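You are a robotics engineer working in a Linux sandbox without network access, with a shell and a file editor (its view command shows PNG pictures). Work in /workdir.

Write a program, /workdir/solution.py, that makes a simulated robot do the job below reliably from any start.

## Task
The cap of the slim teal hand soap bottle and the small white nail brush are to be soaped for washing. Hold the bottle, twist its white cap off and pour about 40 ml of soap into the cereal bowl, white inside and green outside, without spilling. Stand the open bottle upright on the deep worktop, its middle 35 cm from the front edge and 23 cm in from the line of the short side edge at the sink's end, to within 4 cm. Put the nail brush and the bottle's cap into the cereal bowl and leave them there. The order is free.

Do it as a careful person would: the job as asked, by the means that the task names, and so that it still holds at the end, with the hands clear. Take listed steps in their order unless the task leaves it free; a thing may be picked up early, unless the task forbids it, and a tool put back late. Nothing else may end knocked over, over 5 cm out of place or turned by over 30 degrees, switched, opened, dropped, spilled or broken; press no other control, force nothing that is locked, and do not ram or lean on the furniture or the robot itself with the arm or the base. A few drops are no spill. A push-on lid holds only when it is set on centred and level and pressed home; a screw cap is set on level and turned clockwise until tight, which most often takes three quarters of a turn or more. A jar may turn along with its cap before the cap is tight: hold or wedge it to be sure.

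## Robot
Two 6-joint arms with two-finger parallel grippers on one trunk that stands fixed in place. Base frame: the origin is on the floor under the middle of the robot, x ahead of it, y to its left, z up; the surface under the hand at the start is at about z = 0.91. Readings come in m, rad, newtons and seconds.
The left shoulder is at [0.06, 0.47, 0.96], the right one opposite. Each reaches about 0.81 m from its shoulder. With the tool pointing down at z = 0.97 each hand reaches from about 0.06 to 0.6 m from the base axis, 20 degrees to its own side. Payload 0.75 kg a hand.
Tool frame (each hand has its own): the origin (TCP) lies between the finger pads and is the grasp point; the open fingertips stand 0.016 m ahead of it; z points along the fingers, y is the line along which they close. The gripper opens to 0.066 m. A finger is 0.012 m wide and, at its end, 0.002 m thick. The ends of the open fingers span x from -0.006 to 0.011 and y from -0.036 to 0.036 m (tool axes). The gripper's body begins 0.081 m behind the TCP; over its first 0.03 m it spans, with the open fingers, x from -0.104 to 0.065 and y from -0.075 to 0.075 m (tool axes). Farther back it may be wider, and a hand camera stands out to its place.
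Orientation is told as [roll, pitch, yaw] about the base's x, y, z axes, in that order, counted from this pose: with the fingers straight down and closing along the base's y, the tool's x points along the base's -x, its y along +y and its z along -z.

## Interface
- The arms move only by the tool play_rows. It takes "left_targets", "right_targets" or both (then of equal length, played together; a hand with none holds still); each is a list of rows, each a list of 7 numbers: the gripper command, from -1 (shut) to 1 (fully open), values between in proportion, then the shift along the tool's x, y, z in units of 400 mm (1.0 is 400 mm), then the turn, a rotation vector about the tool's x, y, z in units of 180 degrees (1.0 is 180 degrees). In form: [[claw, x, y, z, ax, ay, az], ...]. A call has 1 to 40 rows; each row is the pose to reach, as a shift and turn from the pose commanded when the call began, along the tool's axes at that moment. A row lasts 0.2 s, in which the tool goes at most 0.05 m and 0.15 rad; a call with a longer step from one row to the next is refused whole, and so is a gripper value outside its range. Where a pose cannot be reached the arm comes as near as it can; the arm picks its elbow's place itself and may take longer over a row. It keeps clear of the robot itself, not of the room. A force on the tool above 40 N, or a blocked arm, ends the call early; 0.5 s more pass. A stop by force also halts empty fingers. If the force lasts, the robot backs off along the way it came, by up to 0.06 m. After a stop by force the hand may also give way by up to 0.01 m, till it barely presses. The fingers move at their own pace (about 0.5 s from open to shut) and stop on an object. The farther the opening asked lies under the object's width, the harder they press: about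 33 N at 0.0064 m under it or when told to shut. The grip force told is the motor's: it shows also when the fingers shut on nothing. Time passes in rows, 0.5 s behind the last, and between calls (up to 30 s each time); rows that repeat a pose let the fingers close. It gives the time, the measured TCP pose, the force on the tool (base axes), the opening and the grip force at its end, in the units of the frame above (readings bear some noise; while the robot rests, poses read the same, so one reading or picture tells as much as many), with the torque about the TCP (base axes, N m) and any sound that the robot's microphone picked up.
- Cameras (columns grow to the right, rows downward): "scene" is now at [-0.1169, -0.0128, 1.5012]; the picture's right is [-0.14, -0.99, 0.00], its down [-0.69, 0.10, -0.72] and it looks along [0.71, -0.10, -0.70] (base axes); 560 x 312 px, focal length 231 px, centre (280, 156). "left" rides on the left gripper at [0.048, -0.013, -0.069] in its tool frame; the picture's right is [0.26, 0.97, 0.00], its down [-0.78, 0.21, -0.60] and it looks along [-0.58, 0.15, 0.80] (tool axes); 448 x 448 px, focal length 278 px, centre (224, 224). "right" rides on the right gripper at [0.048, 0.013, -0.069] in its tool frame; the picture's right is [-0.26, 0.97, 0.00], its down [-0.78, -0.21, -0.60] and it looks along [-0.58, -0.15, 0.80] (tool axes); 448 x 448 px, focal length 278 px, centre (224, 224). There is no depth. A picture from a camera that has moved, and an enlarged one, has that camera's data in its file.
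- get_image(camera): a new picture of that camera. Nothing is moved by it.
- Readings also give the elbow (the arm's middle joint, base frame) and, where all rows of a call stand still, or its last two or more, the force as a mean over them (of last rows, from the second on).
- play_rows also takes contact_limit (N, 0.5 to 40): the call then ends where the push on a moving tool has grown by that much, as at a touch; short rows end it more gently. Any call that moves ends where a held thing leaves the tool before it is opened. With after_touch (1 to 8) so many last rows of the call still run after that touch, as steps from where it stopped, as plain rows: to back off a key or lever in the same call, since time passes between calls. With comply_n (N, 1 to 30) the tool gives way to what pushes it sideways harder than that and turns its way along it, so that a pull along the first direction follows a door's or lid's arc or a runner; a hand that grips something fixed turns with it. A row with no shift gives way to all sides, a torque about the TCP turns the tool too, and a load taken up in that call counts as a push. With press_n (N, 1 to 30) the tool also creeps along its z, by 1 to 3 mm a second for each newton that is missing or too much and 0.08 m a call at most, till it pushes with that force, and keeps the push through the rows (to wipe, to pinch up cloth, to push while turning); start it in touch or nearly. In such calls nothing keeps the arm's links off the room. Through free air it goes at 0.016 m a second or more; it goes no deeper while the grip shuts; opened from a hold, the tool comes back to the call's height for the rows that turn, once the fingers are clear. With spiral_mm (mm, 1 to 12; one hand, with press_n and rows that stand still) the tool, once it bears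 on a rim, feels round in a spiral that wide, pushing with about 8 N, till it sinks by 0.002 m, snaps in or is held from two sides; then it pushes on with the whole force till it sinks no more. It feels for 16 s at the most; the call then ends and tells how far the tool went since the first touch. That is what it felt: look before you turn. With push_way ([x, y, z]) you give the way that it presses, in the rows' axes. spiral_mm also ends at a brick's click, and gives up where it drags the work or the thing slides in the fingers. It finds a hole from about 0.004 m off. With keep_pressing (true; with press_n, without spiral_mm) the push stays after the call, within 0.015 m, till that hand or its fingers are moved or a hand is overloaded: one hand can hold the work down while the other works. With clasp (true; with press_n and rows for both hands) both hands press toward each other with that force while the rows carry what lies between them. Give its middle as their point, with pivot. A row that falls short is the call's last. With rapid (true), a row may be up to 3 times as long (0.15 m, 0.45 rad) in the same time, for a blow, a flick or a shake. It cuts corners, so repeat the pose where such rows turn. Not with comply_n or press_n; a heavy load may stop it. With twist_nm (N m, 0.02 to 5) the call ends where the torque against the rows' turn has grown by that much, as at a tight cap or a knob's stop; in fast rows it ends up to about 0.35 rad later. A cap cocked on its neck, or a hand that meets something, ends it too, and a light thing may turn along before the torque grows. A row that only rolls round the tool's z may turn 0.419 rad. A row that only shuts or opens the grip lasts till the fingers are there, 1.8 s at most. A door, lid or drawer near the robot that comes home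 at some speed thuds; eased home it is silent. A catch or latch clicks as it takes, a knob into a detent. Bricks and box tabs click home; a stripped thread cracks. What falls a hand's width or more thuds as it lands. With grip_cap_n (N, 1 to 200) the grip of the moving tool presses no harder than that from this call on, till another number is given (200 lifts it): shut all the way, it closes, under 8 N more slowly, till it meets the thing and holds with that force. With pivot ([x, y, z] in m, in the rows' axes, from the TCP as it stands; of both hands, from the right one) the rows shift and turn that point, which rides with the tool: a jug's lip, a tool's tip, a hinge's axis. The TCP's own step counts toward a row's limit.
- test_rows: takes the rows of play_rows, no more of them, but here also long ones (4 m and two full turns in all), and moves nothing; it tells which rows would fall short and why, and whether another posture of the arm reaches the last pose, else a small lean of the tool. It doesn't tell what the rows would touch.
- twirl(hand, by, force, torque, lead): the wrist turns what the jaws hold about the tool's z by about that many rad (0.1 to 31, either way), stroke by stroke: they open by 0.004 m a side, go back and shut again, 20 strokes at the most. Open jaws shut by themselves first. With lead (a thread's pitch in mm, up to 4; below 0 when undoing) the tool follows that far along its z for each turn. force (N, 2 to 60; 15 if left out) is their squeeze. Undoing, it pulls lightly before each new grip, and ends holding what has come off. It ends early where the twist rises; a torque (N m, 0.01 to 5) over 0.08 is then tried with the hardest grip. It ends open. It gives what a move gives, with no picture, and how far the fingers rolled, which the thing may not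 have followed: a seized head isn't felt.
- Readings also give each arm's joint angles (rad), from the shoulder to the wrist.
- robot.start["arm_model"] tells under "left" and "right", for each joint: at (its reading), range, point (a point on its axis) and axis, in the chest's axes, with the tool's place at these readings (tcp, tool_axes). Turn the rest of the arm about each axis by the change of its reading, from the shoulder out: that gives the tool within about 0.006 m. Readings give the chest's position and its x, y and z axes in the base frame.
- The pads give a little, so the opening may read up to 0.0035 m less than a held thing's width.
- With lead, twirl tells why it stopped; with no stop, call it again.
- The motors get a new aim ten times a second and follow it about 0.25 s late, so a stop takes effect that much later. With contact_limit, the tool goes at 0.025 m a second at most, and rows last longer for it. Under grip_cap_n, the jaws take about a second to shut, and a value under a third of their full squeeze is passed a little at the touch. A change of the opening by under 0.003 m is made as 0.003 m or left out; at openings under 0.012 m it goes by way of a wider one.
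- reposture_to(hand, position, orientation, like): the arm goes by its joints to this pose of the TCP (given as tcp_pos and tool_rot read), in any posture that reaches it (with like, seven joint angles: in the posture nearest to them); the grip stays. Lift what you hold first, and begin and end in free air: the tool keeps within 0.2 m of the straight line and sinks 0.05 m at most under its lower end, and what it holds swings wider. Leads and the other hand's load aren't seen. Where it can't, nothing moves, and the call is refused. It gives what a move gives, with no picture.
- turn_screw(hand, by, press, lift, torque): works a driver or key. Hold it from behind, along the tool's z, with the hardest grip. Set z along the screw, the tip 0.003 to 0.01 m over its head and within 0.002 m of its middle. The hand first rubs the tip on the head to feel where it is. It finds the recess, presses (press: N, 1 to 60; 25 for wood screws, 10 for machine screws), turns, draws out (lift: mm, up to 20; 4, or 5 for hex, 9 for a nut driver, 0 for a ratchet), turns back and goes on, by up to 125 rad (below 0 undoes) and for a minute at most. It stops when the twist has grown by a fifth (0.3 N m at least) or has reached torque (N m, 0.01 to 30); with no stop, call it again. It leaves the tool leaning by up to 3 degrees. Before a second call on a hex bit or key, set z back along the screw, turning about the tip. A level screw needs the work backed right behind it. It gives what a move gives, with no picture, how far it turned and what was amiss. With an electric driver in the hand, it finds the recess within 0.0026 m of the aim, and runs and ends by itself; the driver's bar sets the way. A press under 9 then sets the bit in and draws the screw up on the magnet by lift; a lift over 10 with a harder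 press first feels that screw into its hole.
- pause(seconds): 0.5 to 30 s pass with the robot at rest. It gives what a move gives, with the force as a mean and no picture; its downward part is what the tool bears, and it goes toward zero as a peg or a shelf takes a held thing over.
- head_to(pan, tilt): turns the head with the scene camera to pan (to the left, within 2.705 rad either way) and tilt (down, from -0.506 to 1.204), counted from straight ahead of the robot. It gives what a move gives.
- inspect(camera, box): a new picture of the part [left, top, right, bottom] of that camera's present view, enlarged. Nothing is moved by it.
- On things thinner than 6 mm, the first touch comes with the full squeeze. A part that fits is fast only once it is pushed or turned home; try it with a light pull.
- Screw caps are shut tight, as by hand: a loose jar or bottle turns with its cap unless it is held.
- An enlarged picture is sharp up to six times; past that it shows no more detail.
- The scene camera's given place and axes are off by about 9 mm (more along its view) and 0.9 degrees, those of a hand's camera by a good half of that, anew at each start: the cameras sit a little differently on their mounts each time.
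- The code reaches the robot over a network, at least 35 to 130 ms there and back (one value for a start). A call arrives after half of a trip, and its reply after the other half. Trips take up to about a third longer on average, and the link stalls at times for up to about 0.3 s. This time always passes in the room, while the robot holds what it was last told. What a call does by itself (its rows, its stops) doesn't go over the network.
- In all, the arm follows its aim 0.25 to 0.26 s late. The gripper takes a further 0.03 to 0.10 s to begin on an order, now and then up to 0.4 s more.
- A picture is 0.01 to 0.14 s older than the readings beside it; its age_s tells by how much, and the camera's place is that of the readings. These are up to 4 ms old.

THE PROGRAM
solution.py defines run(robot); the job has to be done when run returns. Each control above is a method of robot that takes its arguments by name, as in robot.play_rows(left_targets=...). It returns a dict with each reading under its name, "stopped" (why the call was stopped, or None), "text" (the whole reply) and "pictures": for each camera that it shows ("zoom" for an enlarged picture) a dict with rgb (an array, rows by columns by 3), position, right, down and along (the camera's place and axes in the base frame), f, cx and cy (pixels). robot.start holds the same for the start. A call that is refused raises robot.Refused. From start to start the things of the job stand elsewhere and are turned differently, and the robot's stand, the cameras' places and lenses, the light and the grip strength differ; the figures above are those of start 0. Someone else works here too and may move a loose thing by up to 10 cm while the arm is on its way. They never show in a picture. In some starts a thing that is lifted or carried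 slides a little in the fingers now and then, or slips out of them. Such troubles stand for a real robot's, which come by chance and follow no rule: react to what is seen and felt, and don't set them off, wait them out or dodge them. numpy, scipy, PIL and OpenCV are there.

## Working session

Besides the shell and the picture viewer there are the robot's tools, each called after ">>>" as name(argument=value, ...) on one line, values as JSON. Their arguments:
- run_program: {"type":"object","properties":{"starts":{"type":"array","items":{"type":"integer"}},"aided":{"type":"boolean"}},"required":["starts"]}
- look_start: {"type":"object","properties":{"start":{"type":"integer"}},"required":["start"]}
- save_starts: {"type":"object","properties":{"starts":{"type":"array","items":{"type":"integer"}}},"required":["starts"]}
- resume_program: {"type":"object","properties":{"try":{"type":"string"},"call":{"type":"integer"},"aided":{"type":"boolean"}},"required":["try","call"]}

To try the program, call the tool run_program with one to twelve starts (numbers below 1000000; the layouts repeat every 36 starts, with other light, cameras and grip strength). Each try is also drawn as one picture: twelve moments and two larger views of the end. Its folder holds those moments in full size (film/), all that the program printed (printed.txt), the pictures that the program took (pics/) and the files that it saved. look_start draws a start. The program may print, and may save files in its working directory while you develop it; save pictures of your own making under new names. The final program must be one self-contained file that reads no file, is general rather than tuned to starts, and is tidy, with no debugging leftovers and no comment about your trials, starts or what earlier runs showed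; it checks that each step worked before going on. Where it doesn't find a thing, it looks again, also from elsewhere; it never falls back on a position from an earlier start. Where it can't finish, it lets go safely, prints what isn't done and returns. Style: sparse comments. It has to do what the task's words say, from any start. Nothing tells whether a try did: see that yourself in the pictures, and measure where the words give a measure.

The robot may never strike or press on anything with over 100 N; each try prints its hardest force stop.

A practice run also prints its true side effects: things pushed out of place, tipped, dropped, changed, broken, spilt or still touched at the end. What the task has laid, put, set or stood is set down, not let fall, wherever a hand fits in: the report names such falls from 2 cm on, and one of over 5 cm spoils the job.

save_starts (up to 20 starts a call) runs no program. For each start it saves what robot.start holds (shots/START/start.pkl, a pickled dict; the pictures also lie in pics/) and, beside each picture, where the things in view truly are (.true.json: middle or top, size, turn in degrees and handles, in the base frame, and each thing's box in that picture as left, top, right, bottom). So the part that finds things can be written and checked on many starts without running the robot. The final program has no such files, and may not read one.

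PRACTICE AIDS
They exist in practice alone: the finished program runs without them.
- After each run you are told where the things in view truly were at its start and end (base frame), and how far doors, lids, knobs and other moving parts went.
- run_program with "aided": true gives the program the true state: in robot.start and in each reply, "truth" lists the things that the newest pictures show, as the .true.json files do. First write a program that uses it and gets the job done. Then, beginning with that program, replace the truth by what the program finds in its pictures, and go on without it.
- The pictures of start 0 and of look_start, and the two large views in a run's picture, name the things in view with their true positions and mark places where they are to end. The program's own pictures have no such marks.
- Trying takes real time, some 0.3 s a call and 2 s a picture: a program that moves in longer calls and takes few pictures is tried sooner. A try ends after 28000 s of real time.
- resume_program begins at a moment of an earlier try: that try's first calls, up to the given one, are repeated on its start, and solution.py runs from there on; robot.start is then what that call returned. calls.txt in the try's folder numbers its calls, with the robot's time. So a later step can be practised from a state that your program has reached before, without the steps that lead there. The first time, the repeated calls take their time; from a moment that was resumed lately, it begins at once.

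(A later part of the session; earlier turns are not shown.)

```bash
cd /workdir; cat src/c_cam.py src/d_cal.py src/e_things.py
```

```text
# ---------------------------------------------------------------- pictures

ENOUGH_SEEN = 0.55


def blur(image, sigma):
    return cv2.GaussianBlur(np.asarray(image, np.float32), (0, 0), sigma)


def sample(image, uv, border=cv2.BORDER_REPLICATE):
    uv = np.asarray(uv, np.float32)
    flat = uv.reshape(-1, 2)
    n = len(flat)
    block = np.resize(np.clip(flat, -9999, 9999), (n // 1024 + 1, 1024, 2))
    out = cv2.remap(image, block, None, cv2.INTER_LINEAR, borderMode=border)
    return out.reshape(-1, *image.shape[2:])[:n].reshape(uv.shape[:-1] + image.shape[2:])


def simplex_search(cost, start, steps, calls=400):
    start, steps = np.asarray(start, float), np.asarray(steps, float)
    corners = np.vstack([np.zeros(len(start)), np.eye(len(start))])
    fit = minimize(lambda x: cost(start + x * steps), corners[0], method="Nelder-Mead",
                   options={"initial_simplex": corners, "xatol": 0.02, "fatol": 1e9, "maxfev": calls})
    return start + fit.x * steps


class View:
    """A picture and the pose of its camera (axes: right, down, along)."""

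    def __init__(self, picture):
        self.rgb = np.asarray(picture["rgb"], np.float32)
        self.f = float(picture["f"])
        self.centre = np.array([picture["cx"], picture["cy"]], float) - 0.5
        U, _, Vt = np.linalg.svd(np.array([picture["right"], picture["down"], picture["along"]], float).T)
        self.pose = Pose(picture["position"], U @ Vt)
        self.size = np.array(self.rgb.shape[1::-1])

    def grade(self, tint):
        """Colour classes, from 0 to 1, judged against the worktop's own colour."""
        c = np.log(blur(self.rgb, 0.7) + 4) - np.log(np.float32(tint) + 4)
        self.light, self.red, self.blue = c[..., 1], c[..., 0] - c[..., 1], c[..., 2] - c[..., 1]
        self.lit = ramp(self.light, -1.1, -0.7)
        self.pale = ramp(self.blue, 0.02, 0.15) * self.lit
        self.teal = ramp(-self.red, 0.09, 0.33) * self.pale
        self.white = self.pale * ramp(self.light + self.red, -0.7, 0.2) * (1 - self.teal)
        self.cool = ramp(self.blue - self.red, 0.08, 0.5) * self.lit
        self.bare = ramp(np.abs(self.blue), 0.11, 0.05) * ramp(np.abs(self.red), 0.18, 0.1) * self.lit
        dark = (self.light < -1.15) | (self.light < -0.55) & (self.blue > 0.05) & (np.abs(self.red) < 0.2)
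        blobs = ndimage.label(cv2.morphologyEx(np.uint8(dark), cv2.MORPH_OPEN, np.ones((5, 5))))[0]
        robot = np.isin(blobs, np.concatenate([blobs[0], blobs[-1], blobs[:, 0], blobs[:, -1]])) & (blobs > 0)
        self.clear = 1 - cv2.erode(cv2.dilate(np.float32(robot), np.ones((11, 11))), np.ones((7, 7)))
        self.hues = np.dstack([self.light / 0.6, self.red / 0.4, self.blue / 0.25])
        return self

    def project(self, points):
        c = (np.asarray(points, float) - self.pose.p) @ self.pose.R
        return self.centre + self.f * c[..., :2] / np.maximum(c[..., 2:], 1e-3)

    def rays(self, pixels):
        d = (np.asarray(pixels, float) - self.centre) / self.f
        return np.concatenate([d, np.ones_like(d[..., :1])], -1) @ self.pose.R.T

    def on_level(self, pixels, z):
        d = self.rays(pixels)
        return self.pose.p + d * (z - self.pose.p[2]) / np.minimum(d[..., 2:], -1e-3)

    def shows(self, points, margin=0):
        uv = self.project(points)
        return np.all((uv >= margin) & (uv <= self.size - 1 - margin), -1)

    def pixels_per_metre(self, point):
        return self.f / max((point - self.pose.p) @ self.pose.R[:, 2], 0.02)

    def read(self, image, points):
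        return sample(image, self.project(points), cv2.BORDER_CONSTANT)

    def mask(self, parts):
        """The pixels that convex parts cover."""
        out = np.zeros(self.rgb.shape[:2], np.uint8)
        for part in parts:
            hull = cv2.convexHull(np.float32(np.clip(self.project(part), -2000, 2000)))
            cv2.fillConvexPoly(out, np.int32(hull * 16), 255, cv2.LINE_8, 4)
        return out

    def outline(self, parts, spacing):
        """Points on the silhouette of convex parts, as weights of their corners, and outward normals."""
        corners = np.vstack(parts)
        uv = self.project(corners)
        rows, normals, first = [], [], 0
        for part in parts:
            loop = first + cv2.convexHull(np.float32(uv[first:first + len(part)]), returnPoints=False).ravel()
            weights, normal = spread(uv, np.append(loop, loop[0]), spacing)
            rows.append(weights)
            normals.append(normal)
            first += len(part)
        rows, normals = np.vstack(rows), np.vstack(normals)
        outer = sample(self.mask(parts), rows @ uv + 2.5 * normals) < 128
        return rows[outer], normals[outer]


def spread(uv, chain, spacing):
    step = np.diff(uv[chain], axis=0)
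    length = np.linalg.norm(step, axis=1) + 1e-9
    run = np.append(0, np.cumsum(length))
    n = int(np.clip(run[-1] / spacing, 6, 200))
    at = (np.arange(n) + 0.5) * run[-1] / n
    k = np.searchsorted(run, at) - 1
    share = (at - run[k]) / length[k]
    weights = np.zeros((n, len(uv)))
    weights[np.arange(n), chain[k]] += 1 - share
    weights[np.arange(n), chain[k + 1]] += share
    return weights, np.stack([step[k, 1], -step[k, 0]], 1) / length[k, None]


def snap(view, evidence, model, start, slack, reaches, clear=None, outline=None):
    """Fits model(x), a list of convex parts, to where the evidence falls off or, if it has channels, changes.

    Returns x and the share of the outline, as far as it is in the clear, that lies on such an edge.
    """
    start, slack = np.asarray(start, float), np.asarray(slack, float)
    x, share = start.copy(), 0.0
    for reach in reaches:
        parts = model(x)
        weights, normal = (outline or view.outline)(parts, 3.0)
        uv = weights @ view.project(np.vstack(parts))
        seen = np.all((uv > 2) & (uv < view.size - 3), 1)
        if clear is not None:
            seen &= np.minimum(sample(clear, uv + 2 * normal), sample(clear, uv - 2 * normal)) > 0.5
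        if seen.sum() < 6:
            return x, 0.0
        weights, normal, uv = weights[seen], normal[seen], uv[seen]
        t = np.arange(-reach - 1.5, reach + 1.6, 0.5)
        profile = sample(evidence, uv[:, None] + t[:, None] * normal[:, None])
        fall, t = profile[:, :-6] - profile[:, 6:], t[3:-3]
        if fall.ndim == 3:
            fall = 0.6 * np.tanh(np.linalg.norm(fall, axis=2) / 0.6)
        best = np.argmax(fall * (1 - 0.4 * (t / reach) ** 2), 1)
        peak = np.maximum(fall[np.arange(len(best)), best], 0)
        near = np.maximum(fall - 0.6 * peak[:, None], 0) * (np.abs(t - t[best][:, None]) <= 2) + 1e-9
        b, strength = (near * t).sum(1) / near.sum(1), ramp(peak, 0.08, 0.35)
        A = np.stack([((weights @ view.project(np.vstack(model(x + d))) - uv) * normal).sum(1) * 100
                      for d in np.diag(slack * 0.01)], 1)
        step = np.zeros(len(x))
        for width in (reach, reach / 2, reach / 3, reach / 3):
            w = 0.3 * strength / (1 + ((b - A @ step) / max(width, 0.8)) ** 2) ** 2
            step = np.linalg.solve(A.T @ (A * w[:, None]) + np.eye(len(x)), A.T @ (w * b) - (x - start) / slack)
        x = x + step * slack
        share = float(np.sum(strength * (np.abs(b - A @ step) < 1.5)) / max(seen.sum(), ENOUGH_SEEN * len(seen)))
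    return x, share


def room_rotation(views, reach):
    """The turn, in base axes, that makes the straight lines in the views plumb, level and square."""
    normals, middles, lengths = [], [], []
    for view in views:
        grey = np.log(blur(view.rgb.mean(2), 0.6) + 12)
        grey = np.clip(128 + 220 * (grey - blur(grey, 12)), 0, 255).astype(np.uint8)
        found = cv2.createLineSegmentDetector().detect(cv2.resize(grey, None, fx=2, fy=2,
                                                                  interpolation=cv2.INTER_CUBIC))[0]
        if found is None:
            continue
        ends = (found.reshape(-1, 2, 2) - 0.5) / 2
        length = np.linalg.norm(ends[:, 0] - ends[:, 1], axis=1)
        rays = view.rays(ends[length > 12])
        normals.append(np.cross(rays[:, 0], rays[:, 1]))
        middles.append(rays.sum(1))
        lengths.append(length[length > 12])
    if not normals:
        return None
    n, m, length = np.vstack(normals), np.vstack(middles), np.concatenate(lengths)
    n /= np.linalg.norm(n, axis=1)[:, None]
    m /= np.linalg.norm(m, axis=1)[:, None]
    noise = 0.0015 + 0.25 / length ** 1.1

    def misfit(w):
        R = turn_vector(w)
        slant = (n @ R.T) / np.sqrt(1.02 - (m @ R.T) ** 2)
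        return np.abs(slant).min(1)

    def cost(w, slack):
        return -np.sum(np.sqrt(length) / (1 + (misfit(w) / (noise + slack)) ** 2))

    steps = np.linspace(-reach, reach, 7)
    starts = sorted(([a, b, c] for a in steps for b in steps for c in steps), key=lambda w: cost(w, reach / 6))
    fits = []
    for w in starts[:4]:
        for slack in (reach / 10, 0.0):
            w = simplex_search(lambda x: cost(x, slack), w, [reach / 10] * 3)
        fits.append(w)
    w = min(fits, key=lambda x: cost(x, 0.0))
    if np.sum(misfit(w) < noise) < 15 or np.abs(w).max() > 1.3 * reach:
        return None
    return turn_vector(w)


FINGER_EDGE = np.array([[-0.0087, 0.0346, -0.006], [-0.0015, 0.0327, 0.016], [0.0083, 0.0327, 0.016],
                        [0.0083, 0.0342, 0.016], [0.0122, 0.0459, -0.006]])


def fit_mount(views, tool):
    """How far a hand's camera sits from its told place, in its own axes, by the open fingers in its views."""
    greys = [blur(v.rgb.mean(2), 0.7) for v in views]
    dark = np.mean([ramp(g / np.percentile(g, 80), 0.7, 0.2) for g in greys], 0)
    view = views[0]
    edges = [tool.apply(FINGER_EDGE), tool.apply(FINGER_EDGE[::-1] * [1, -1, 1])]

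    def model(x):
        return [(view.pose * Pose(x[:3], turn_vector(x[3:])).inv() * view.pose.inv()).apply(e) for e in edges]

    def outline(parts, spacing):
        pieces = [spread(view.project(np.vstack(parts)), np.arange(5) + k, spacing) for k in (0, 5)]
        return np.vstack([p[0] for p in pieces]), np.vstack([p[1] for p in pieces])

    x, share = snap(view, dark, model, np.zeros(6), [0.005] * 6, (40, 24, 12, 6, 3, 2), outline=outline)
    return x[:3] if share > 0.6 else np.zeros(3)


def fit_joint_zeros(hand, shots):
    """Joint offsets and the camera's turn on its mount, by the room's lines in (joint readings, view) pairs."""
    shots = [(q, view.pose.R, room_rotation([view], 0.16)) for q, view in shots]

    def misfit(x):
        out = [x[:6] / [0.03, 0.01, 0.01, 0.04, 0.03, 0.06], x[6:] / 0.008]
        for q, camera, seen in shots:
            if seen is not None:
                error = tool_at(hand, q + x[:6]).R @ tool_at(hand, q).R.T
                out.append(rot_vector(error @ camera @ turn_vector(x[6:]) @ (seen @ camera).T) / 0.004)
        return np.concatenate(out)

    x = least_squares(misfit, np.zeros(9), loss="soft_l1").x
    return x[:6], turn_vector(x[6:])


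# ---------------------------------------------------------------- the things of the job

def ring(a, b, z, power=2.0, n=24):
    t = np.arange(n) * 2 * np.pi / n
    c, s = np.cos(t), np.sin(t)
    return np.stack([a * np.sign(c) * np.abs(c) ** (2 / power),
                     b * np.sign(s) * np.abs(s) ** (2 / power), np.full(n, z)], 1)


# Half width, half thickness and height of the bottle's sections.
BOTTLE_SECTIONS = [(0.0263, 0.0138, 0.0), (0.0298, 0.017, 0.008), (0.0272, 0.016, 0.05),
                   (0.0226, 0.0134, 0.1), (0.0249, 0.0138, 0.132), (0.0145, 0.0129, 0.146)]
BOTTLE_RINGS = [ring(*section, 3.0) for section in BOTTLE_SECTIONS]
BOTTLE_PARTS = [np.vstack(BOTTLE_RINGS[a:b]) for a, b in ((0, 3), (2, 4), (3, 5), (4, 6))]
BOTTLE_BALLS = [(x, 0, z, 0.016) for x in (-0.013, 0.013) for z in np.linspace(0.016, 0.128, 7)]
BOTTLE_BALLS += [(0, 0, 0.151, 0.015)]
NECK = np.vstack([ring(0.0115, 0.0115, z) for z in (0.146, 0.162)])
LIP = np.array([0.0, 0.0, 0.162])

CAP_RADIUS, CAP_HEIGHT, CAP_SEAT = 0.0135, 0.015, Pose([0, 0, 0.15])
CAP_SHELL = np.vstack([ring(CAP_RADIUS, CAP_RADIUS, z) for z in (0, CAP_HEIGHT)])
CAP_BALLS = [(x, y, 0.0075, 0.0075) for x, y, _ in ring(0.008, 0.008, 0, n=6)]

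BRUSH_BACK = np.vstack([ring(0.036, 0.014, 0.012, 8), ring(0.036, 0.014, 0.019, 8), ring(0.0297, 0.0107, 0.0347, 5)])
BRUSH_BALLS = [(x, 0, z, 0.014) for x in (-0.024, -0.008, 0.008, 0.024) for z in (0.014, 0.024)]

# Radius and height along the inside of the bowl, and the millilitres up to there.
WALL_HEIGHT = np.linspace(0.0107, 0.067, 60)
WALL_RADIUS = np.interp(WALL_HEIGHT, [0.0107, 0.0151, 0.0187, 0.0235, 0.0272, 0.043, 0.058, 0.067],
                        [0.034, 0.0379, 0.0425, 0.049, 0.0522, 0.0635, 0.0705, 0.0732])
WALL_ML = np.append(0, np.cumsum(np.pi * WALL_RADIUS[1:] * WALL_RADIUS[:-1] * np.diff(WALL_HEIGHT))) * 1e6
RIM_RADIUS, RIM_HEIGHT = WALL_RADIUS[-1], WALL_HEIGHT[-1]
RIM = ring(RIM_RADIUS, RIM_RADIUS, RIM_HEIGHT, n=48)

# The tool's pose on a thing before the jaws shut, and the thing's pose in the tool after it.
Grasp = namedtuple("Grasp", "kind tool hold liking")


def grasps(height, pitch, yaws, skews=(0.0,), liking=0.0):
    return [Grasp((height, pitch), Pose(height * UP, tool_axes(yaw + skew, pitch)),
                  Pose(height * UP, tool_axes(yaw, pitch)).inv(), liking - 0.6 * abs(skew))
            for yaw in yaws for skew in skews]


def low_grasps(tips, yaws):
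    """From above, at several slants, with the fingertips so high over the worktop."""
    return [g for slant in (0.0, -0.25, 0.25, -0.5, 0.5, -0.7, 0.7)
            for g in grasps(tips + 0.016 * np.cos(slant) + 0.006 * abs(np.sin(slant)), np.pi / 2 + slant, yaws,
                            liking=-0.25 * abs(slant))]


ENDS, ALL_ROUND, SKEWS = (0.0, np.pi), np.arange(16) * np.pi / 8, (0.0, -0.13, 0.13, -0.26, 0.26)
HALF_TURN = np.arange(12) * np.pi / 12
POURING_GRASPS = grasps(0.083, 0.25, ENDS, SKEWS) + grasps(0.087, 0.33, ENDS, SKEWS, -0.1)
BODY_GRASPS = POURING_GRASPS + grasps(0.1, 0.6, ENDS, SKEWS, -0.15)
LIFTING_GRASPS = BODY_GRASPS + [g for pitch in (0.35, 0.7) for g in grasps(0.158, pitch, ALL_ROUND, liking=-0.5)]


class Thing:
    """A shape for the eyes, balls for the planner, and where it is: standing free or in a hand."""
    balls, grasps, yaws, leans = [], [], [0.0], [0.0]
    opening, back = 0.054, 0.07
    pose = hand = hold = sunk_at = None

    @property
    def middle(self):
        return np.vstack(self.parts).mean(0)

    def parts_at(self, pose):
        return [pose.apply(part) for part in self.parts]

    def balls_at(self, pose):
        balls = np.array(self.balls, float).reshape(-1, 4)
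        return pose.apply(balls[:, :3]), balls[:, 3]

    def seen_at(self, pose):
        """Takes a new pose, keeping to the old yaw as far as the shape's symmetry allows."""
        old = self.pose.yaw() if self.pose else 0.0
        self.pose = standing(*pose.p[:2], old + (wrap(pose.yaw() - old, np.pi) if len(self.yaws) > 1 else 0.0))

    def evidence(self, view):
        return view.white

    def edges(self, view):
        return self.evidence(view)

    def plausible(self, view, pose):
        return True


class Bottle(Thing):
    name, balls, grasps, yaws = "bottle", BOTTLE_BALLS, LIFTING_GRASPS, HALF_TURN
    parts = BOTTLE_PARTS + [CAP_SEAT.apply(CAP_SHELL)]
    opening, back, radius = FULL_OPENING, 0.085, 0.03
    capped = True

    def lose_cap(self):
        self.capped, self.parts, self.grasps = False, BOTTLE_PARTS + [NECK], BODY_GRASPS

    def evidence(self, view):
        return view.cool if view.close else 0.7 * view.pale + 0.3 * view.cool

    def edges(self, view):
        return view.hues if view.close else self.evidence(view)

    def plausible(self, view, pose):
        return view.read(view.cool, pose.apply(np.linspace(0.005, 0.1, 20)[:, None] * UP)).max() > 0.6


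class Cap(Thing):
    name, parts, balls, radius = "cap", [CAP_SHELL], CAP_BALLS, 0.014
    grasps, leans = low_grasps(0.004, ALL_ROUND), (0.0, -0.3, 0.3)


class Brush(Thing):
    name, parts, balls, radius = "nail brush", [BRUSH_BACK], BRUSH_BALLS, 0.037
    grasps, yaws = low_grasps(0.009, ENDS), HALF_TURN


class Bowl(Thing):
    name, parts, radius = "bowl", [RIM], 0.076

    def evidence(self, view):
        return view.pale
```

```bash
cd /workdir; cat src/f_find.py src/g_room.py
```

```text
# ---------------------------------------------------------------- finding

# The stretch of worktop, from its corner, that is searched and worked on.
WORK_DEPTH, WORK_WIDTH = 0.46, 0.58
UNSEEN = 0.3


def grid(low, high, step):
    """Points on the worktop's level that cover a rectangle, by rows of x and columns of y."""
    x, y = np.meshgrid(*[np.arange(low[k], high[k] + step / 2, step) for k in (0, 1)], indexing="ij")
    return np.stack([x, y, np.full_like(x, TABLE)], -1)


def search(view, clear, thing, centre, reach, step, yaws):
    """A score and the standing pose near centre whose silhouette has evidence within it and none around it."""
    best = -1.0, standing(*centre[:2])
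    if not view.shows(centre + thing.middle, -view.size[0] / 3):
        return best
    scale = view.pixels_per_metre(centre + thing.middle)
    layers = blur(np.dstack([(thing.evidence(view) - UNSEEN) * clear, clear]), max(0.4 * step * scale, 0.5))
    shifts = grid([-reach] * 2, [reach] * 2, step).reshape(-1, 1, 3) * [1, 1, 0]
    for yaw in yaws:
        parts = thing.parts_at(standing(*centre[:2], yaw))
        weights, normal = view.outline(parts, 0.008 * scale)
        edge, outward = weights @ np.vstack(parts), normal @ view.pose.R[:, :2].T
        means = [view.read(layers, np.vstack([edge + gap * outward for gap in gaps]) + shifts).mean(1)
                 for gaps in ((-0.004, -0.008), (0.005, 0.011))]
        inner, outer = [UNSEEN + mean[:, 0] / np.maximum(mean[:, 1], ENOUGH_SEEN) for mean in means]
        score = (inner - 1.5 * outer) * (0.85 + 0.15 * means[0][:, 1])
        k = np.argmax(score)
        if score[k] > best[0]:
            best = float(score[k]), standing(*(centre + shifts[k, 0])[:2], yaw)
    return best


def fit_standing(view, thing, *guesses):
    """The standing pose whose outline lies best on the edges in the view, and the share of it that does."""
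    scale = view.pixels_per_metre(guesses[0].p + thing.middle)
    reaches = [max(r * scale, 2.0) for r in (0.006, 0.004, 0.002, 0.0015)]
    turns, slack = ((0.0, -0.25, 0.25), 0.2) if len(thing.yaws) > 1 else ((0.0,), 1e-4)
    edges = thing.edges(view)
    fits = [snap(view, edges, lambda x: thing.parts_at(standing(*x)), [*pose.p[:2], pose.yaw() + t, 0.0],
                 [0.01, 0.01, slack, 0.002], reaches, view.clear) for pose in guesses for t in turns]
    x, share = max(fits, key=lambda fit: fit[1])
    return standing(*x[:3]), share


def worktop_tint(view):
    """The commonest colour on the worktop's level in front of the robot, or None where too little shows."""
    points = grid((0.3, -0.3), (0.65, 0.5), 0.01).reshape(-1, 3)
    colours = np.log(view.read(blur(view.rgb, 1.5), points) + 4)
    colours = colours[view.shows(points, 4) & (colours[:, 1] > np.log(45))]
    if len(colours) < 200:
        return None
    traits = np.column_stack([colours[:, 1] / 0.25, (colours[:, ::2] - colours[:, 1:2]) / 0.05])
    near = cdist(traits[::8], traits) < 1
    return np.exp(np.median(colours[near[near.sum(1).argmax()]], 0)) - 4


def find_corner(view):
    """The worktop's front corner at the sink's end, where it stands out against the wooden fronts, or None."""
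    step, rounded_edge = 0.002, 0.023
    points = grid((0.1, -0.7), (0.65, 0.6), step)
    bare, wood = view.read(view.bare, points), view.read(ramp(view.red, 0.15, 0.35), points)

    def strip(image, x0, x1, y0, y1):
        size = [int(round(d / step)) for d in (x1 - x0, y1 - y0)]
        return ndimage.shift(ndimage.uniform_filter(image, size, mode="constant"),
                             (-(x0 + x1) / 2 / step, -(y0 + y1) / 2 / step), order=1)

    contrast = bare - wood
    front = strip(contrast, 0, 0.016, 0.02, 0.3) - strip(contrast, -0.016, 0, 0.02, 0.3)
    side = strip(contrast, 0.02, 0.17, 0, 0.012) - strip(contrast, 0.02, 0.17, -0.012, 0)
    score = np.sqrt(np.maximum(front, 0) * np.maximum(side, 0)) * ramp(strip(bare, -0.01, 0.12, -0.1, -0.03), 0.6, 0.2)
    k = np.unravel_index(np.argmax(score), score.shape)
    return points[k] + rounded_edge * X if score[k] > 0.6 else None


def soap_in_bowl(view, bowl, hidden):
    """Millilitres by how far the puddle climbs the bowl's wall; None where too little of it shows."""
    opening = cv2.erode(view.mask([bowl.apply(RIM)]), np.ones((5, 5))) > 0
    clear = np.float32(opening & ~hidden) * view.clear
    floor = bowl.apply(np.vstack([ring(r, r, WALL_HEIGHT[0] + 0.002, n=int(r * 2000)) for r in np.arange(1, 11) * 0.003]))
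    floor = floor[view.read(clear, floor) > 0.9]
    if len(floor) < 50:
        return None
    depth = max(np.percentile(view.read(-view.red, floor), 70), 0.45)
    soap = ramp(-view.red / depth, 0.3, 0.7)
    covered = float(view.read(soap, floor).mean())
    if covered < 0.85:
        return 12.0 * covered + float(np.sum(soap * clear > 0.5) > 0.004 * clear.sum())
    ml = np.arange(10.5, 100)
    wall = bowl.apply(np.vstack([ring(r, r, z, n=48) for r, z in zip(np.interp(ml, WALL_ML, WALL_RADIUS),
                                                                   np.interp(ml, WALL_ML, WALL_HEIGHT))]))
    seen = view.read(clear, wall).reshape(len(ml), -1).min(0) > 0.9
    return 10.0 + float(np.median(view.read(soap, wall).reshape(len(ml), -1).sum(0)[seen])) if seen.sum() > 5 else None


class Eyes:
    """The three cameras, with their mounting errors taken out."""

    def __init__(self, body):
        self.body = body
        self.mount = {camera: Pose(np.zeros(3)) for camera in ("scene", *HANDS)}
        self.tint, self.whole = {}, None

    def raw(self, camera):
        return View(self.body.call("get_image", camera=camera)["pictures"][camera])

    def placed(self, camera, view):
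        view.pose, view.close = view.pose * self.mount[camera], camera in HANDS
        if view.close:
            view.pose = self.body.arms[camera].error() * view.pose
        if self.tint.get(camera) is None:
            self.tint[camera] = worktop_tint(view)
        tints = [self.tint[c] for c in (camera, *self.tint) if self.tint[c] is not None]
        if not tints:
            raise Trouble("the worktop isn't in view")
        return view.grade(tints[0])

    def look(self, camera):
        return self.placed(camera, self.raw(camera))

    def face(self, pan, tilt):
        """Turns the head and squares its camera with the room's lines."""
        self.body.call("head_to", pan=pan, tilt=tilt)
        view = self.raw("scene")
        fix = room_rotation([view], 0.04)
        if fix is not None:
            self.mount["scene"] = Pose(self.mount["scene"].p, view.pose.R.T @ fix @ view.pose.R)
        self.whole = self.placed("scene", view)
        return self.whole

    def shift_head(self, d):
        self.mount["scene"] = self.mount["scene"].shifted(self.mount["scene"].R @ self.whole.pose.R.T @ d)
        self.whole.pose = self.whole.pose.shifted(d)

    def zoom(self, point, width):
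        """An enlarged picture from the head, about width metres across at the point."""
        size = self.whole.size
        half = size / 2 * np.clip(width * self.whole.pixels_per_metre(point) / size[0], 1 / 6, 0.99)
        middle = np.clip(self.whole.project(point), half, size - half)
        reply = self.body.call("inspect", camera="scene", box=[*(middle - half).tolist(), *(middle + half).tolist()])
        return self.placed("scene", View(reply["pictures"]["zoom"]))


def fit_cap(view, seat, reach):
    """How far the cap's top is from where that pose puts it, and the share of its edge that shows."""
    disc = seat.apply(ring(CAP_RADIUS - 0.0004, CAP_RADIUS - 0.0004, CAP_HEIGHT))
    top = disc.mean(0)
    scale = view.pixels_per_metre(top)
    hues = blur(view.hues, 0.0004 * scale)
    steps = np.arange(-reach, reach + 1e-4, 0.001)
    across, down, depth = choices(steps, steps, (-0.4 * reach, 0.0, 0.4 * reach))
    shifts = np.column_stack([across, down]) @ view.pose.R[:, :2].T + depth[:, None] * unit(top - view.pose.p)
    core, inner, outer = [view.read(hues, top + size * (disc - top) + shifts[:, None]) for size in (0.4, 0.88, 1.12)]
    edge = np.tanh(np.linalg.norm(inner - outer, axis=2) / 0.3) - np.tanh(np.linalg.norm(inner - core, axis=2) / 0.3)
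    neutral = view.read(ramp(view.blue, 0.0, 0.1) * (1 - view.teal) * view.clear, top + 0.7 * (disc - top) + shifts[:, None])
    score = edge.mean(1) + 0.5 * neutral.mean(1) - 4 * np.linalg.norm(shifts, axis=1)
    return snap(view, 1.5 * view.hues, lambda x: [disc + x], shifts[np.argmax(score)], [0.012] * 3,
                [max(r * scale, 2.0) for r in (0.002, 0.0012, 0.001)])


# ---------------------------------------------------------------- keeping clear

Way = namedtuple("Way", "score hand joints poses")
PARK = np.array([0.0, -0.5, 1.75, 0.0, 1.6, 0.0])
FOREARM_SHARES, FOREARM_RADII = np.array([0.0, 0.16, 0.33, 0.5, 0.7, 0.9]), [0.05, 0.055, 0.055, 0.04, 0.035, 0.035]
BOWL_SECTION = np.vstack([np.linspace((0, WALL_HEIGHT[0]), (WALL_RADIUS[0], WALL_HEIGHT[0]), 10),
                          np.column_stack([WALL_RADIUS + 0.001, WALL_HEIGHT])[::-3]])
CELL = 0.004


def hand_balls(hand, opening):
    """Balls (x, y, z, radius) that fill a hand, in its tool frame. The fingertips may pass closer than the rest."""
    finger = [(0.002, 0.001, 0.012, -0.006), (0.002, 0.002, -0.004, 0.002)]
    finger += [(k * x, y, z, r) for k in (-1, 1) for x, y, z, r in
               ((0.008, 0.006, -0.025, 0.008), (0.014, 0.012, -0.05, 0.014), (0.012, 0.02, -0.072, 0.018))]
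    fingers = [(x, k * (opening / 2 + y), z, r) for k in (-1, 1) for x, y, z, r in finger]
    rail = [(x, y, -0.096, 0.019) for x in (-0.014, 0.014) for y in (-0.058, -0.02, 0.02, 0.058)]
    camera = [(0.05, -0.013 * SIDE[hand], -0.078, 0.017)]
    motor = [(-0.055, 0, -0.115, 0.022), (-0.09, -0.008, -0.112, 0.025), (-0.09, 0.008, -0.112, 0.025)]
    return np.array(fingers + rail + camera + motor + [(0, 0, z, 0.035) for z in (-0.13, -0.165)])


def arm_balls(hand, q, opening, load=None):
    """Centres, for each row of joint angles, and radii of the balls of an arm and of what it holds."""
    elbow, wrist, tool = arm_points(hand, np.atleast_2d(q))
    own = hand_balls(hand, opening)
    if load:
        own = np.vstack([own, np.column_stack(load[0].balls_at(load[1]))])
    forearm = wrist[:, None] + FOREARM_SHARES[:, None] * (elbow - wrist)[:, None]
    return np.concatenate([tool.apply(own[:, :3]), forearm], 1), np.append(own[:, 3], FOREARM_RADII)


def ball_gap(balls, others):
    """For each row of balls, the least distance from the others."""
    centres, radii = balls
    gaps = cdist(centres.reshape(-1, 3), others[0].reshape(-1, 3)) - others[1]
    return (gaps.min(1).reshape(centres.shape[:-1]) - radii).min(-1)


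def ease(margin, gap=1.0):
    """From 0 (won't do) to 1 (ample room for the joints and round the hand)."""
    return np.minimum(ramp(margin, 0.1, 0.35), ramp(gap, 0.004, 0.025))


class Room:
    """What the arms have to keep clear of."""

    def __init__(self, arms, bowl, loose):
        self.arms, self.bowl, self.loose = arms, bowl, loose
        self.corner, self.layers = None, []

    def chart(self, view, corner):
        """Whatever isn't bare worktop or a thing of the job is clutter: low where the work is, taller around it."""
        self.corner = corner
        points = grid(corner - 0.1, corner + [0.8, 1.3, 0], CELL)
        x, y, _ = np.moveaxis(points - corner, -1, 0)
        known = [part for thing in self.loose if thing.pose for part in thing.parts_at(thing.pose) +
                 [thing.pose.apply(ring(thing.radius, thing.radius, 0))]]
        if self.bowl.pose:
            known.append(self.bowl.pose.apply(np.vstack([RIM, ring(0.07, 0.07, 0.01)])))
        free = np.maximum(view.bare, cv2.dilate(view.mask(known), np.ones((9, 9))) / np.float32(255))
        used = ndimage.binary_opening((view.read(free, points) < 0.5) & (x > 0.02) & (y > 0.02), np.ones((3, 3)))
        bulky = ndimage.binary_opening(used & (view.read(view.pale, points) < 0.3), np.ones((4, 4)))
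        bulky |= ndimage.binary_erosion(ndimage.binary_fill_holes(used), np.ones((17, 17)))
        heights = {0.05: bulky, 0.11: used & (y > WORK_WIDTH + 0.03), 0.27: used & (x > WORK_DEPTH + 0.04) | (x > 0.6)}
        self.layers = [(top, np.float32(ndimage.distance_transform_edt(~cells) * CELL))
                       for top, cells in heights.items() if cells.any()]
        self.bare = np.float32(ndimage.distance_transform_edt(~used & (x > 0) & (y > 0)) * CELL)

    def cells(self, image, points):
        return sample(image, (points - self.corner + 0.1)[..., 1::-1] / CELL)

    def load(self, hand):
        return next(((thing, thing.hold) for thing in self.loose if thing.hand == hand), None)

    def present(self, hand):
        arm = self.arms[hand]
        return arm_balls(hand, arm.aim, arm.width(), self.load(hand))

    def standing_things(self, but=None):
        return [thing for thing in self.loose if thing.pose and not thing.hand and thing is not but]

    def gap(self, balls, but=None):
        """For each row of balls, the least distance from the worktop and what stands on it."""
        points, radii = balls
        height = points[..., 2] - TABLE
        gaps = height
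        for top, distance in self.layers:
            gaps = np.minimum(gaps, np.hypot(self.cells(distance, points), np.maximum(height - top, 0)))
        if self.bowl.pose:
            section = np.stack([np.linalg.norm((points - self.bowl.pose.p)[..., :2], axis=-1), height], -1)
            gaps = np.minimum(gaps, cdist(section.reshape(-1, 2), BOWL_SECTION).min(1).reshape(gaps.shape))
        things = [ball_gap(balls, thing.balls_at(thing.pose)) for thing in self.standing_things(but)]
        return np.min([(gaps - radii).min(-1), *things], 0)

    def elbow_room(self, thing, places):
        """How far a thing at these places would stand from the other things of the job."""
        others = self.standing_things(thing) + [self.bowl]
        return np.min([np.linalg.norm((places - t.pose.p)[..., :2], axis=-1) - t.radius for t in others], 0) - thing.radius

    def rate(self, hand, poses, opening, but=None, load=None, spare=None):
        """The way through an array of tool poses, or None; spare(balls) may tell of one more gap."""
        tracks = [q for q in (track(hand, poses, bend) for bend in (1, -1)) if q is not None]
        if not tracks:
            return None
        q = max(tracks, key=lambda q: ease(joint_margin(q).min()) + 0.1 * (q[0, 4] * self.arms[hand].aim[4] > 0))
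        balls = arm_balls(hand, q, opening, load)
        score = float(ease(joint_margin(q).min(), min(self.gap(balls, but).min(), spare(balls).min() if spare else 1.0)))
        return Way(score, hand, q, poses) if score > 0 else None

    def best_way(self, hand, ends, likings, judge, opening, but=None):
        """The best of the ways that judge(end) finds for an array of tool poses, or None."""
        q = [solve_arm(hand, ends, bend) for bend in (1, -1)]
        q = np.where((joint_margin(q[0]) > joint_margin(q[1]))[:, None], *q)
        bounds = np.where(ease(joint_margin(q)) > 0, ease(joint_margin(q)) + likings, -np.inf)
        order = np.argsort(-bounds)[:np.isfinite(bounds).sum()]
        best, floor, judged = None, -np.inf, 0
        for batch in np.split(order, np.arange(300, len(order), 300)):
            if not len(batch) or bounds[batch[0]] <= floor or judged > 300:
                break
            room = ease(joint_margin(q[batch]), self.gap(arm_balls(hand, q[batch], opening), but))
            for bound, k in sorted(zip((room + likings[batch])[room > 0], batch[room > 0]), reverse=True):
                if bound > floor:
                    way, judged = judge(ends[k]), judged + 1
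                    if way and way.score + likings[k] > floor:
                        best = way._replace(score=way.score + likings[k])
                        floor = best.score + 0.02
        return best

    def route(self, hand, goal):
        """Postures between which the arm can go joint by joint to the goal, with its load kept fairly upright."""
        arm, load, other = self.arms[hand], self.load(hand), self.present(OTHER[hand])
        most_tilt = np.pi if not load or not isinstance(load[0], Bottle) else 1.0 if load[0].capped else 0.5

        def gap(q):
            balls = arm_balls(hand, q, max(arm.width(), arm.opening()), load)
            return min(self.gap(balls).min(), ball_gap(balls, other).min())

        def tilt(q):
            return np.arccos(np.clip((tool_at(hand, q) * load[1]).R[..., 2, 2], -1, 1)).max() if load else 0.0

        ends = [tool_at(hand, q) for q in (arm.aim, goal)]
        halfway = through(ends, 0.15, 0.7, WRIST)
        poses = [pose.shifted(up * UP + back * unit((SHOULDER[hand] - pose.p) * [1, 1, 0]))
                 for pose in ends + [halfway[k] for k in range(1, len(halfway.p) - 1)]
                 for up, back in ((0, 0), (0.05, 0), (0.11, 0), (0.18, 0), (0.03, 0.08), (0.11, 0.08), (0.2, 0.14))]
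        stops = [q for pose in poses for q in (solve_arm(hand, pose, 1), solve_arm(hand, pose, -1))]
        stops = np.array([arm.aim, goal, PARK] + [q for q in stops if joint_margin(q) > 0.09])
        gaps = [min(gap(arm.aim) - 0.003, 0.03), min(gap(goal) - 0.003, 0.03)] + [0.03] * (len(stops) - 2)
        tilts = [max(tilt(q) + 0.05, most_tilt) for q in stops[:2]] + [most_tilt] * (len(stops) - 2)
        usable = [0, 1] + [k for k in range(2, len(stops)) if tilt(stops[k]) < most_tilt and gap(stops[k]) > 0.03]
        queue, reached = [(0.0, [0])], set()
        while queue:
            cost, path = heapq.heappop(queue)
            k = path[-1]
            if k in reached:
                continue
            if k:
                line = joint_line(stops[path[-2]], stops[k], 0.04)
                if tilt(line) > max(tilts[path[-2]], tilts[k]) or gap(line) < min(gaps[path[-2]], gaps[k]):
                    continue
            if k == 1:
                return stops[path[1:]]
            reached.add(k)
            for j in set(usable) - reached:
                length = np.linalg.norm((stops[j] - stops[k]) * [1, 1, 0.7, 0.3, 0.4, 0.2])
                heapq.heappush(queue, (cost + 0.1 + length, path + [j]))
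        raise Trouble(f"no clear way for the {hand} arm")
```

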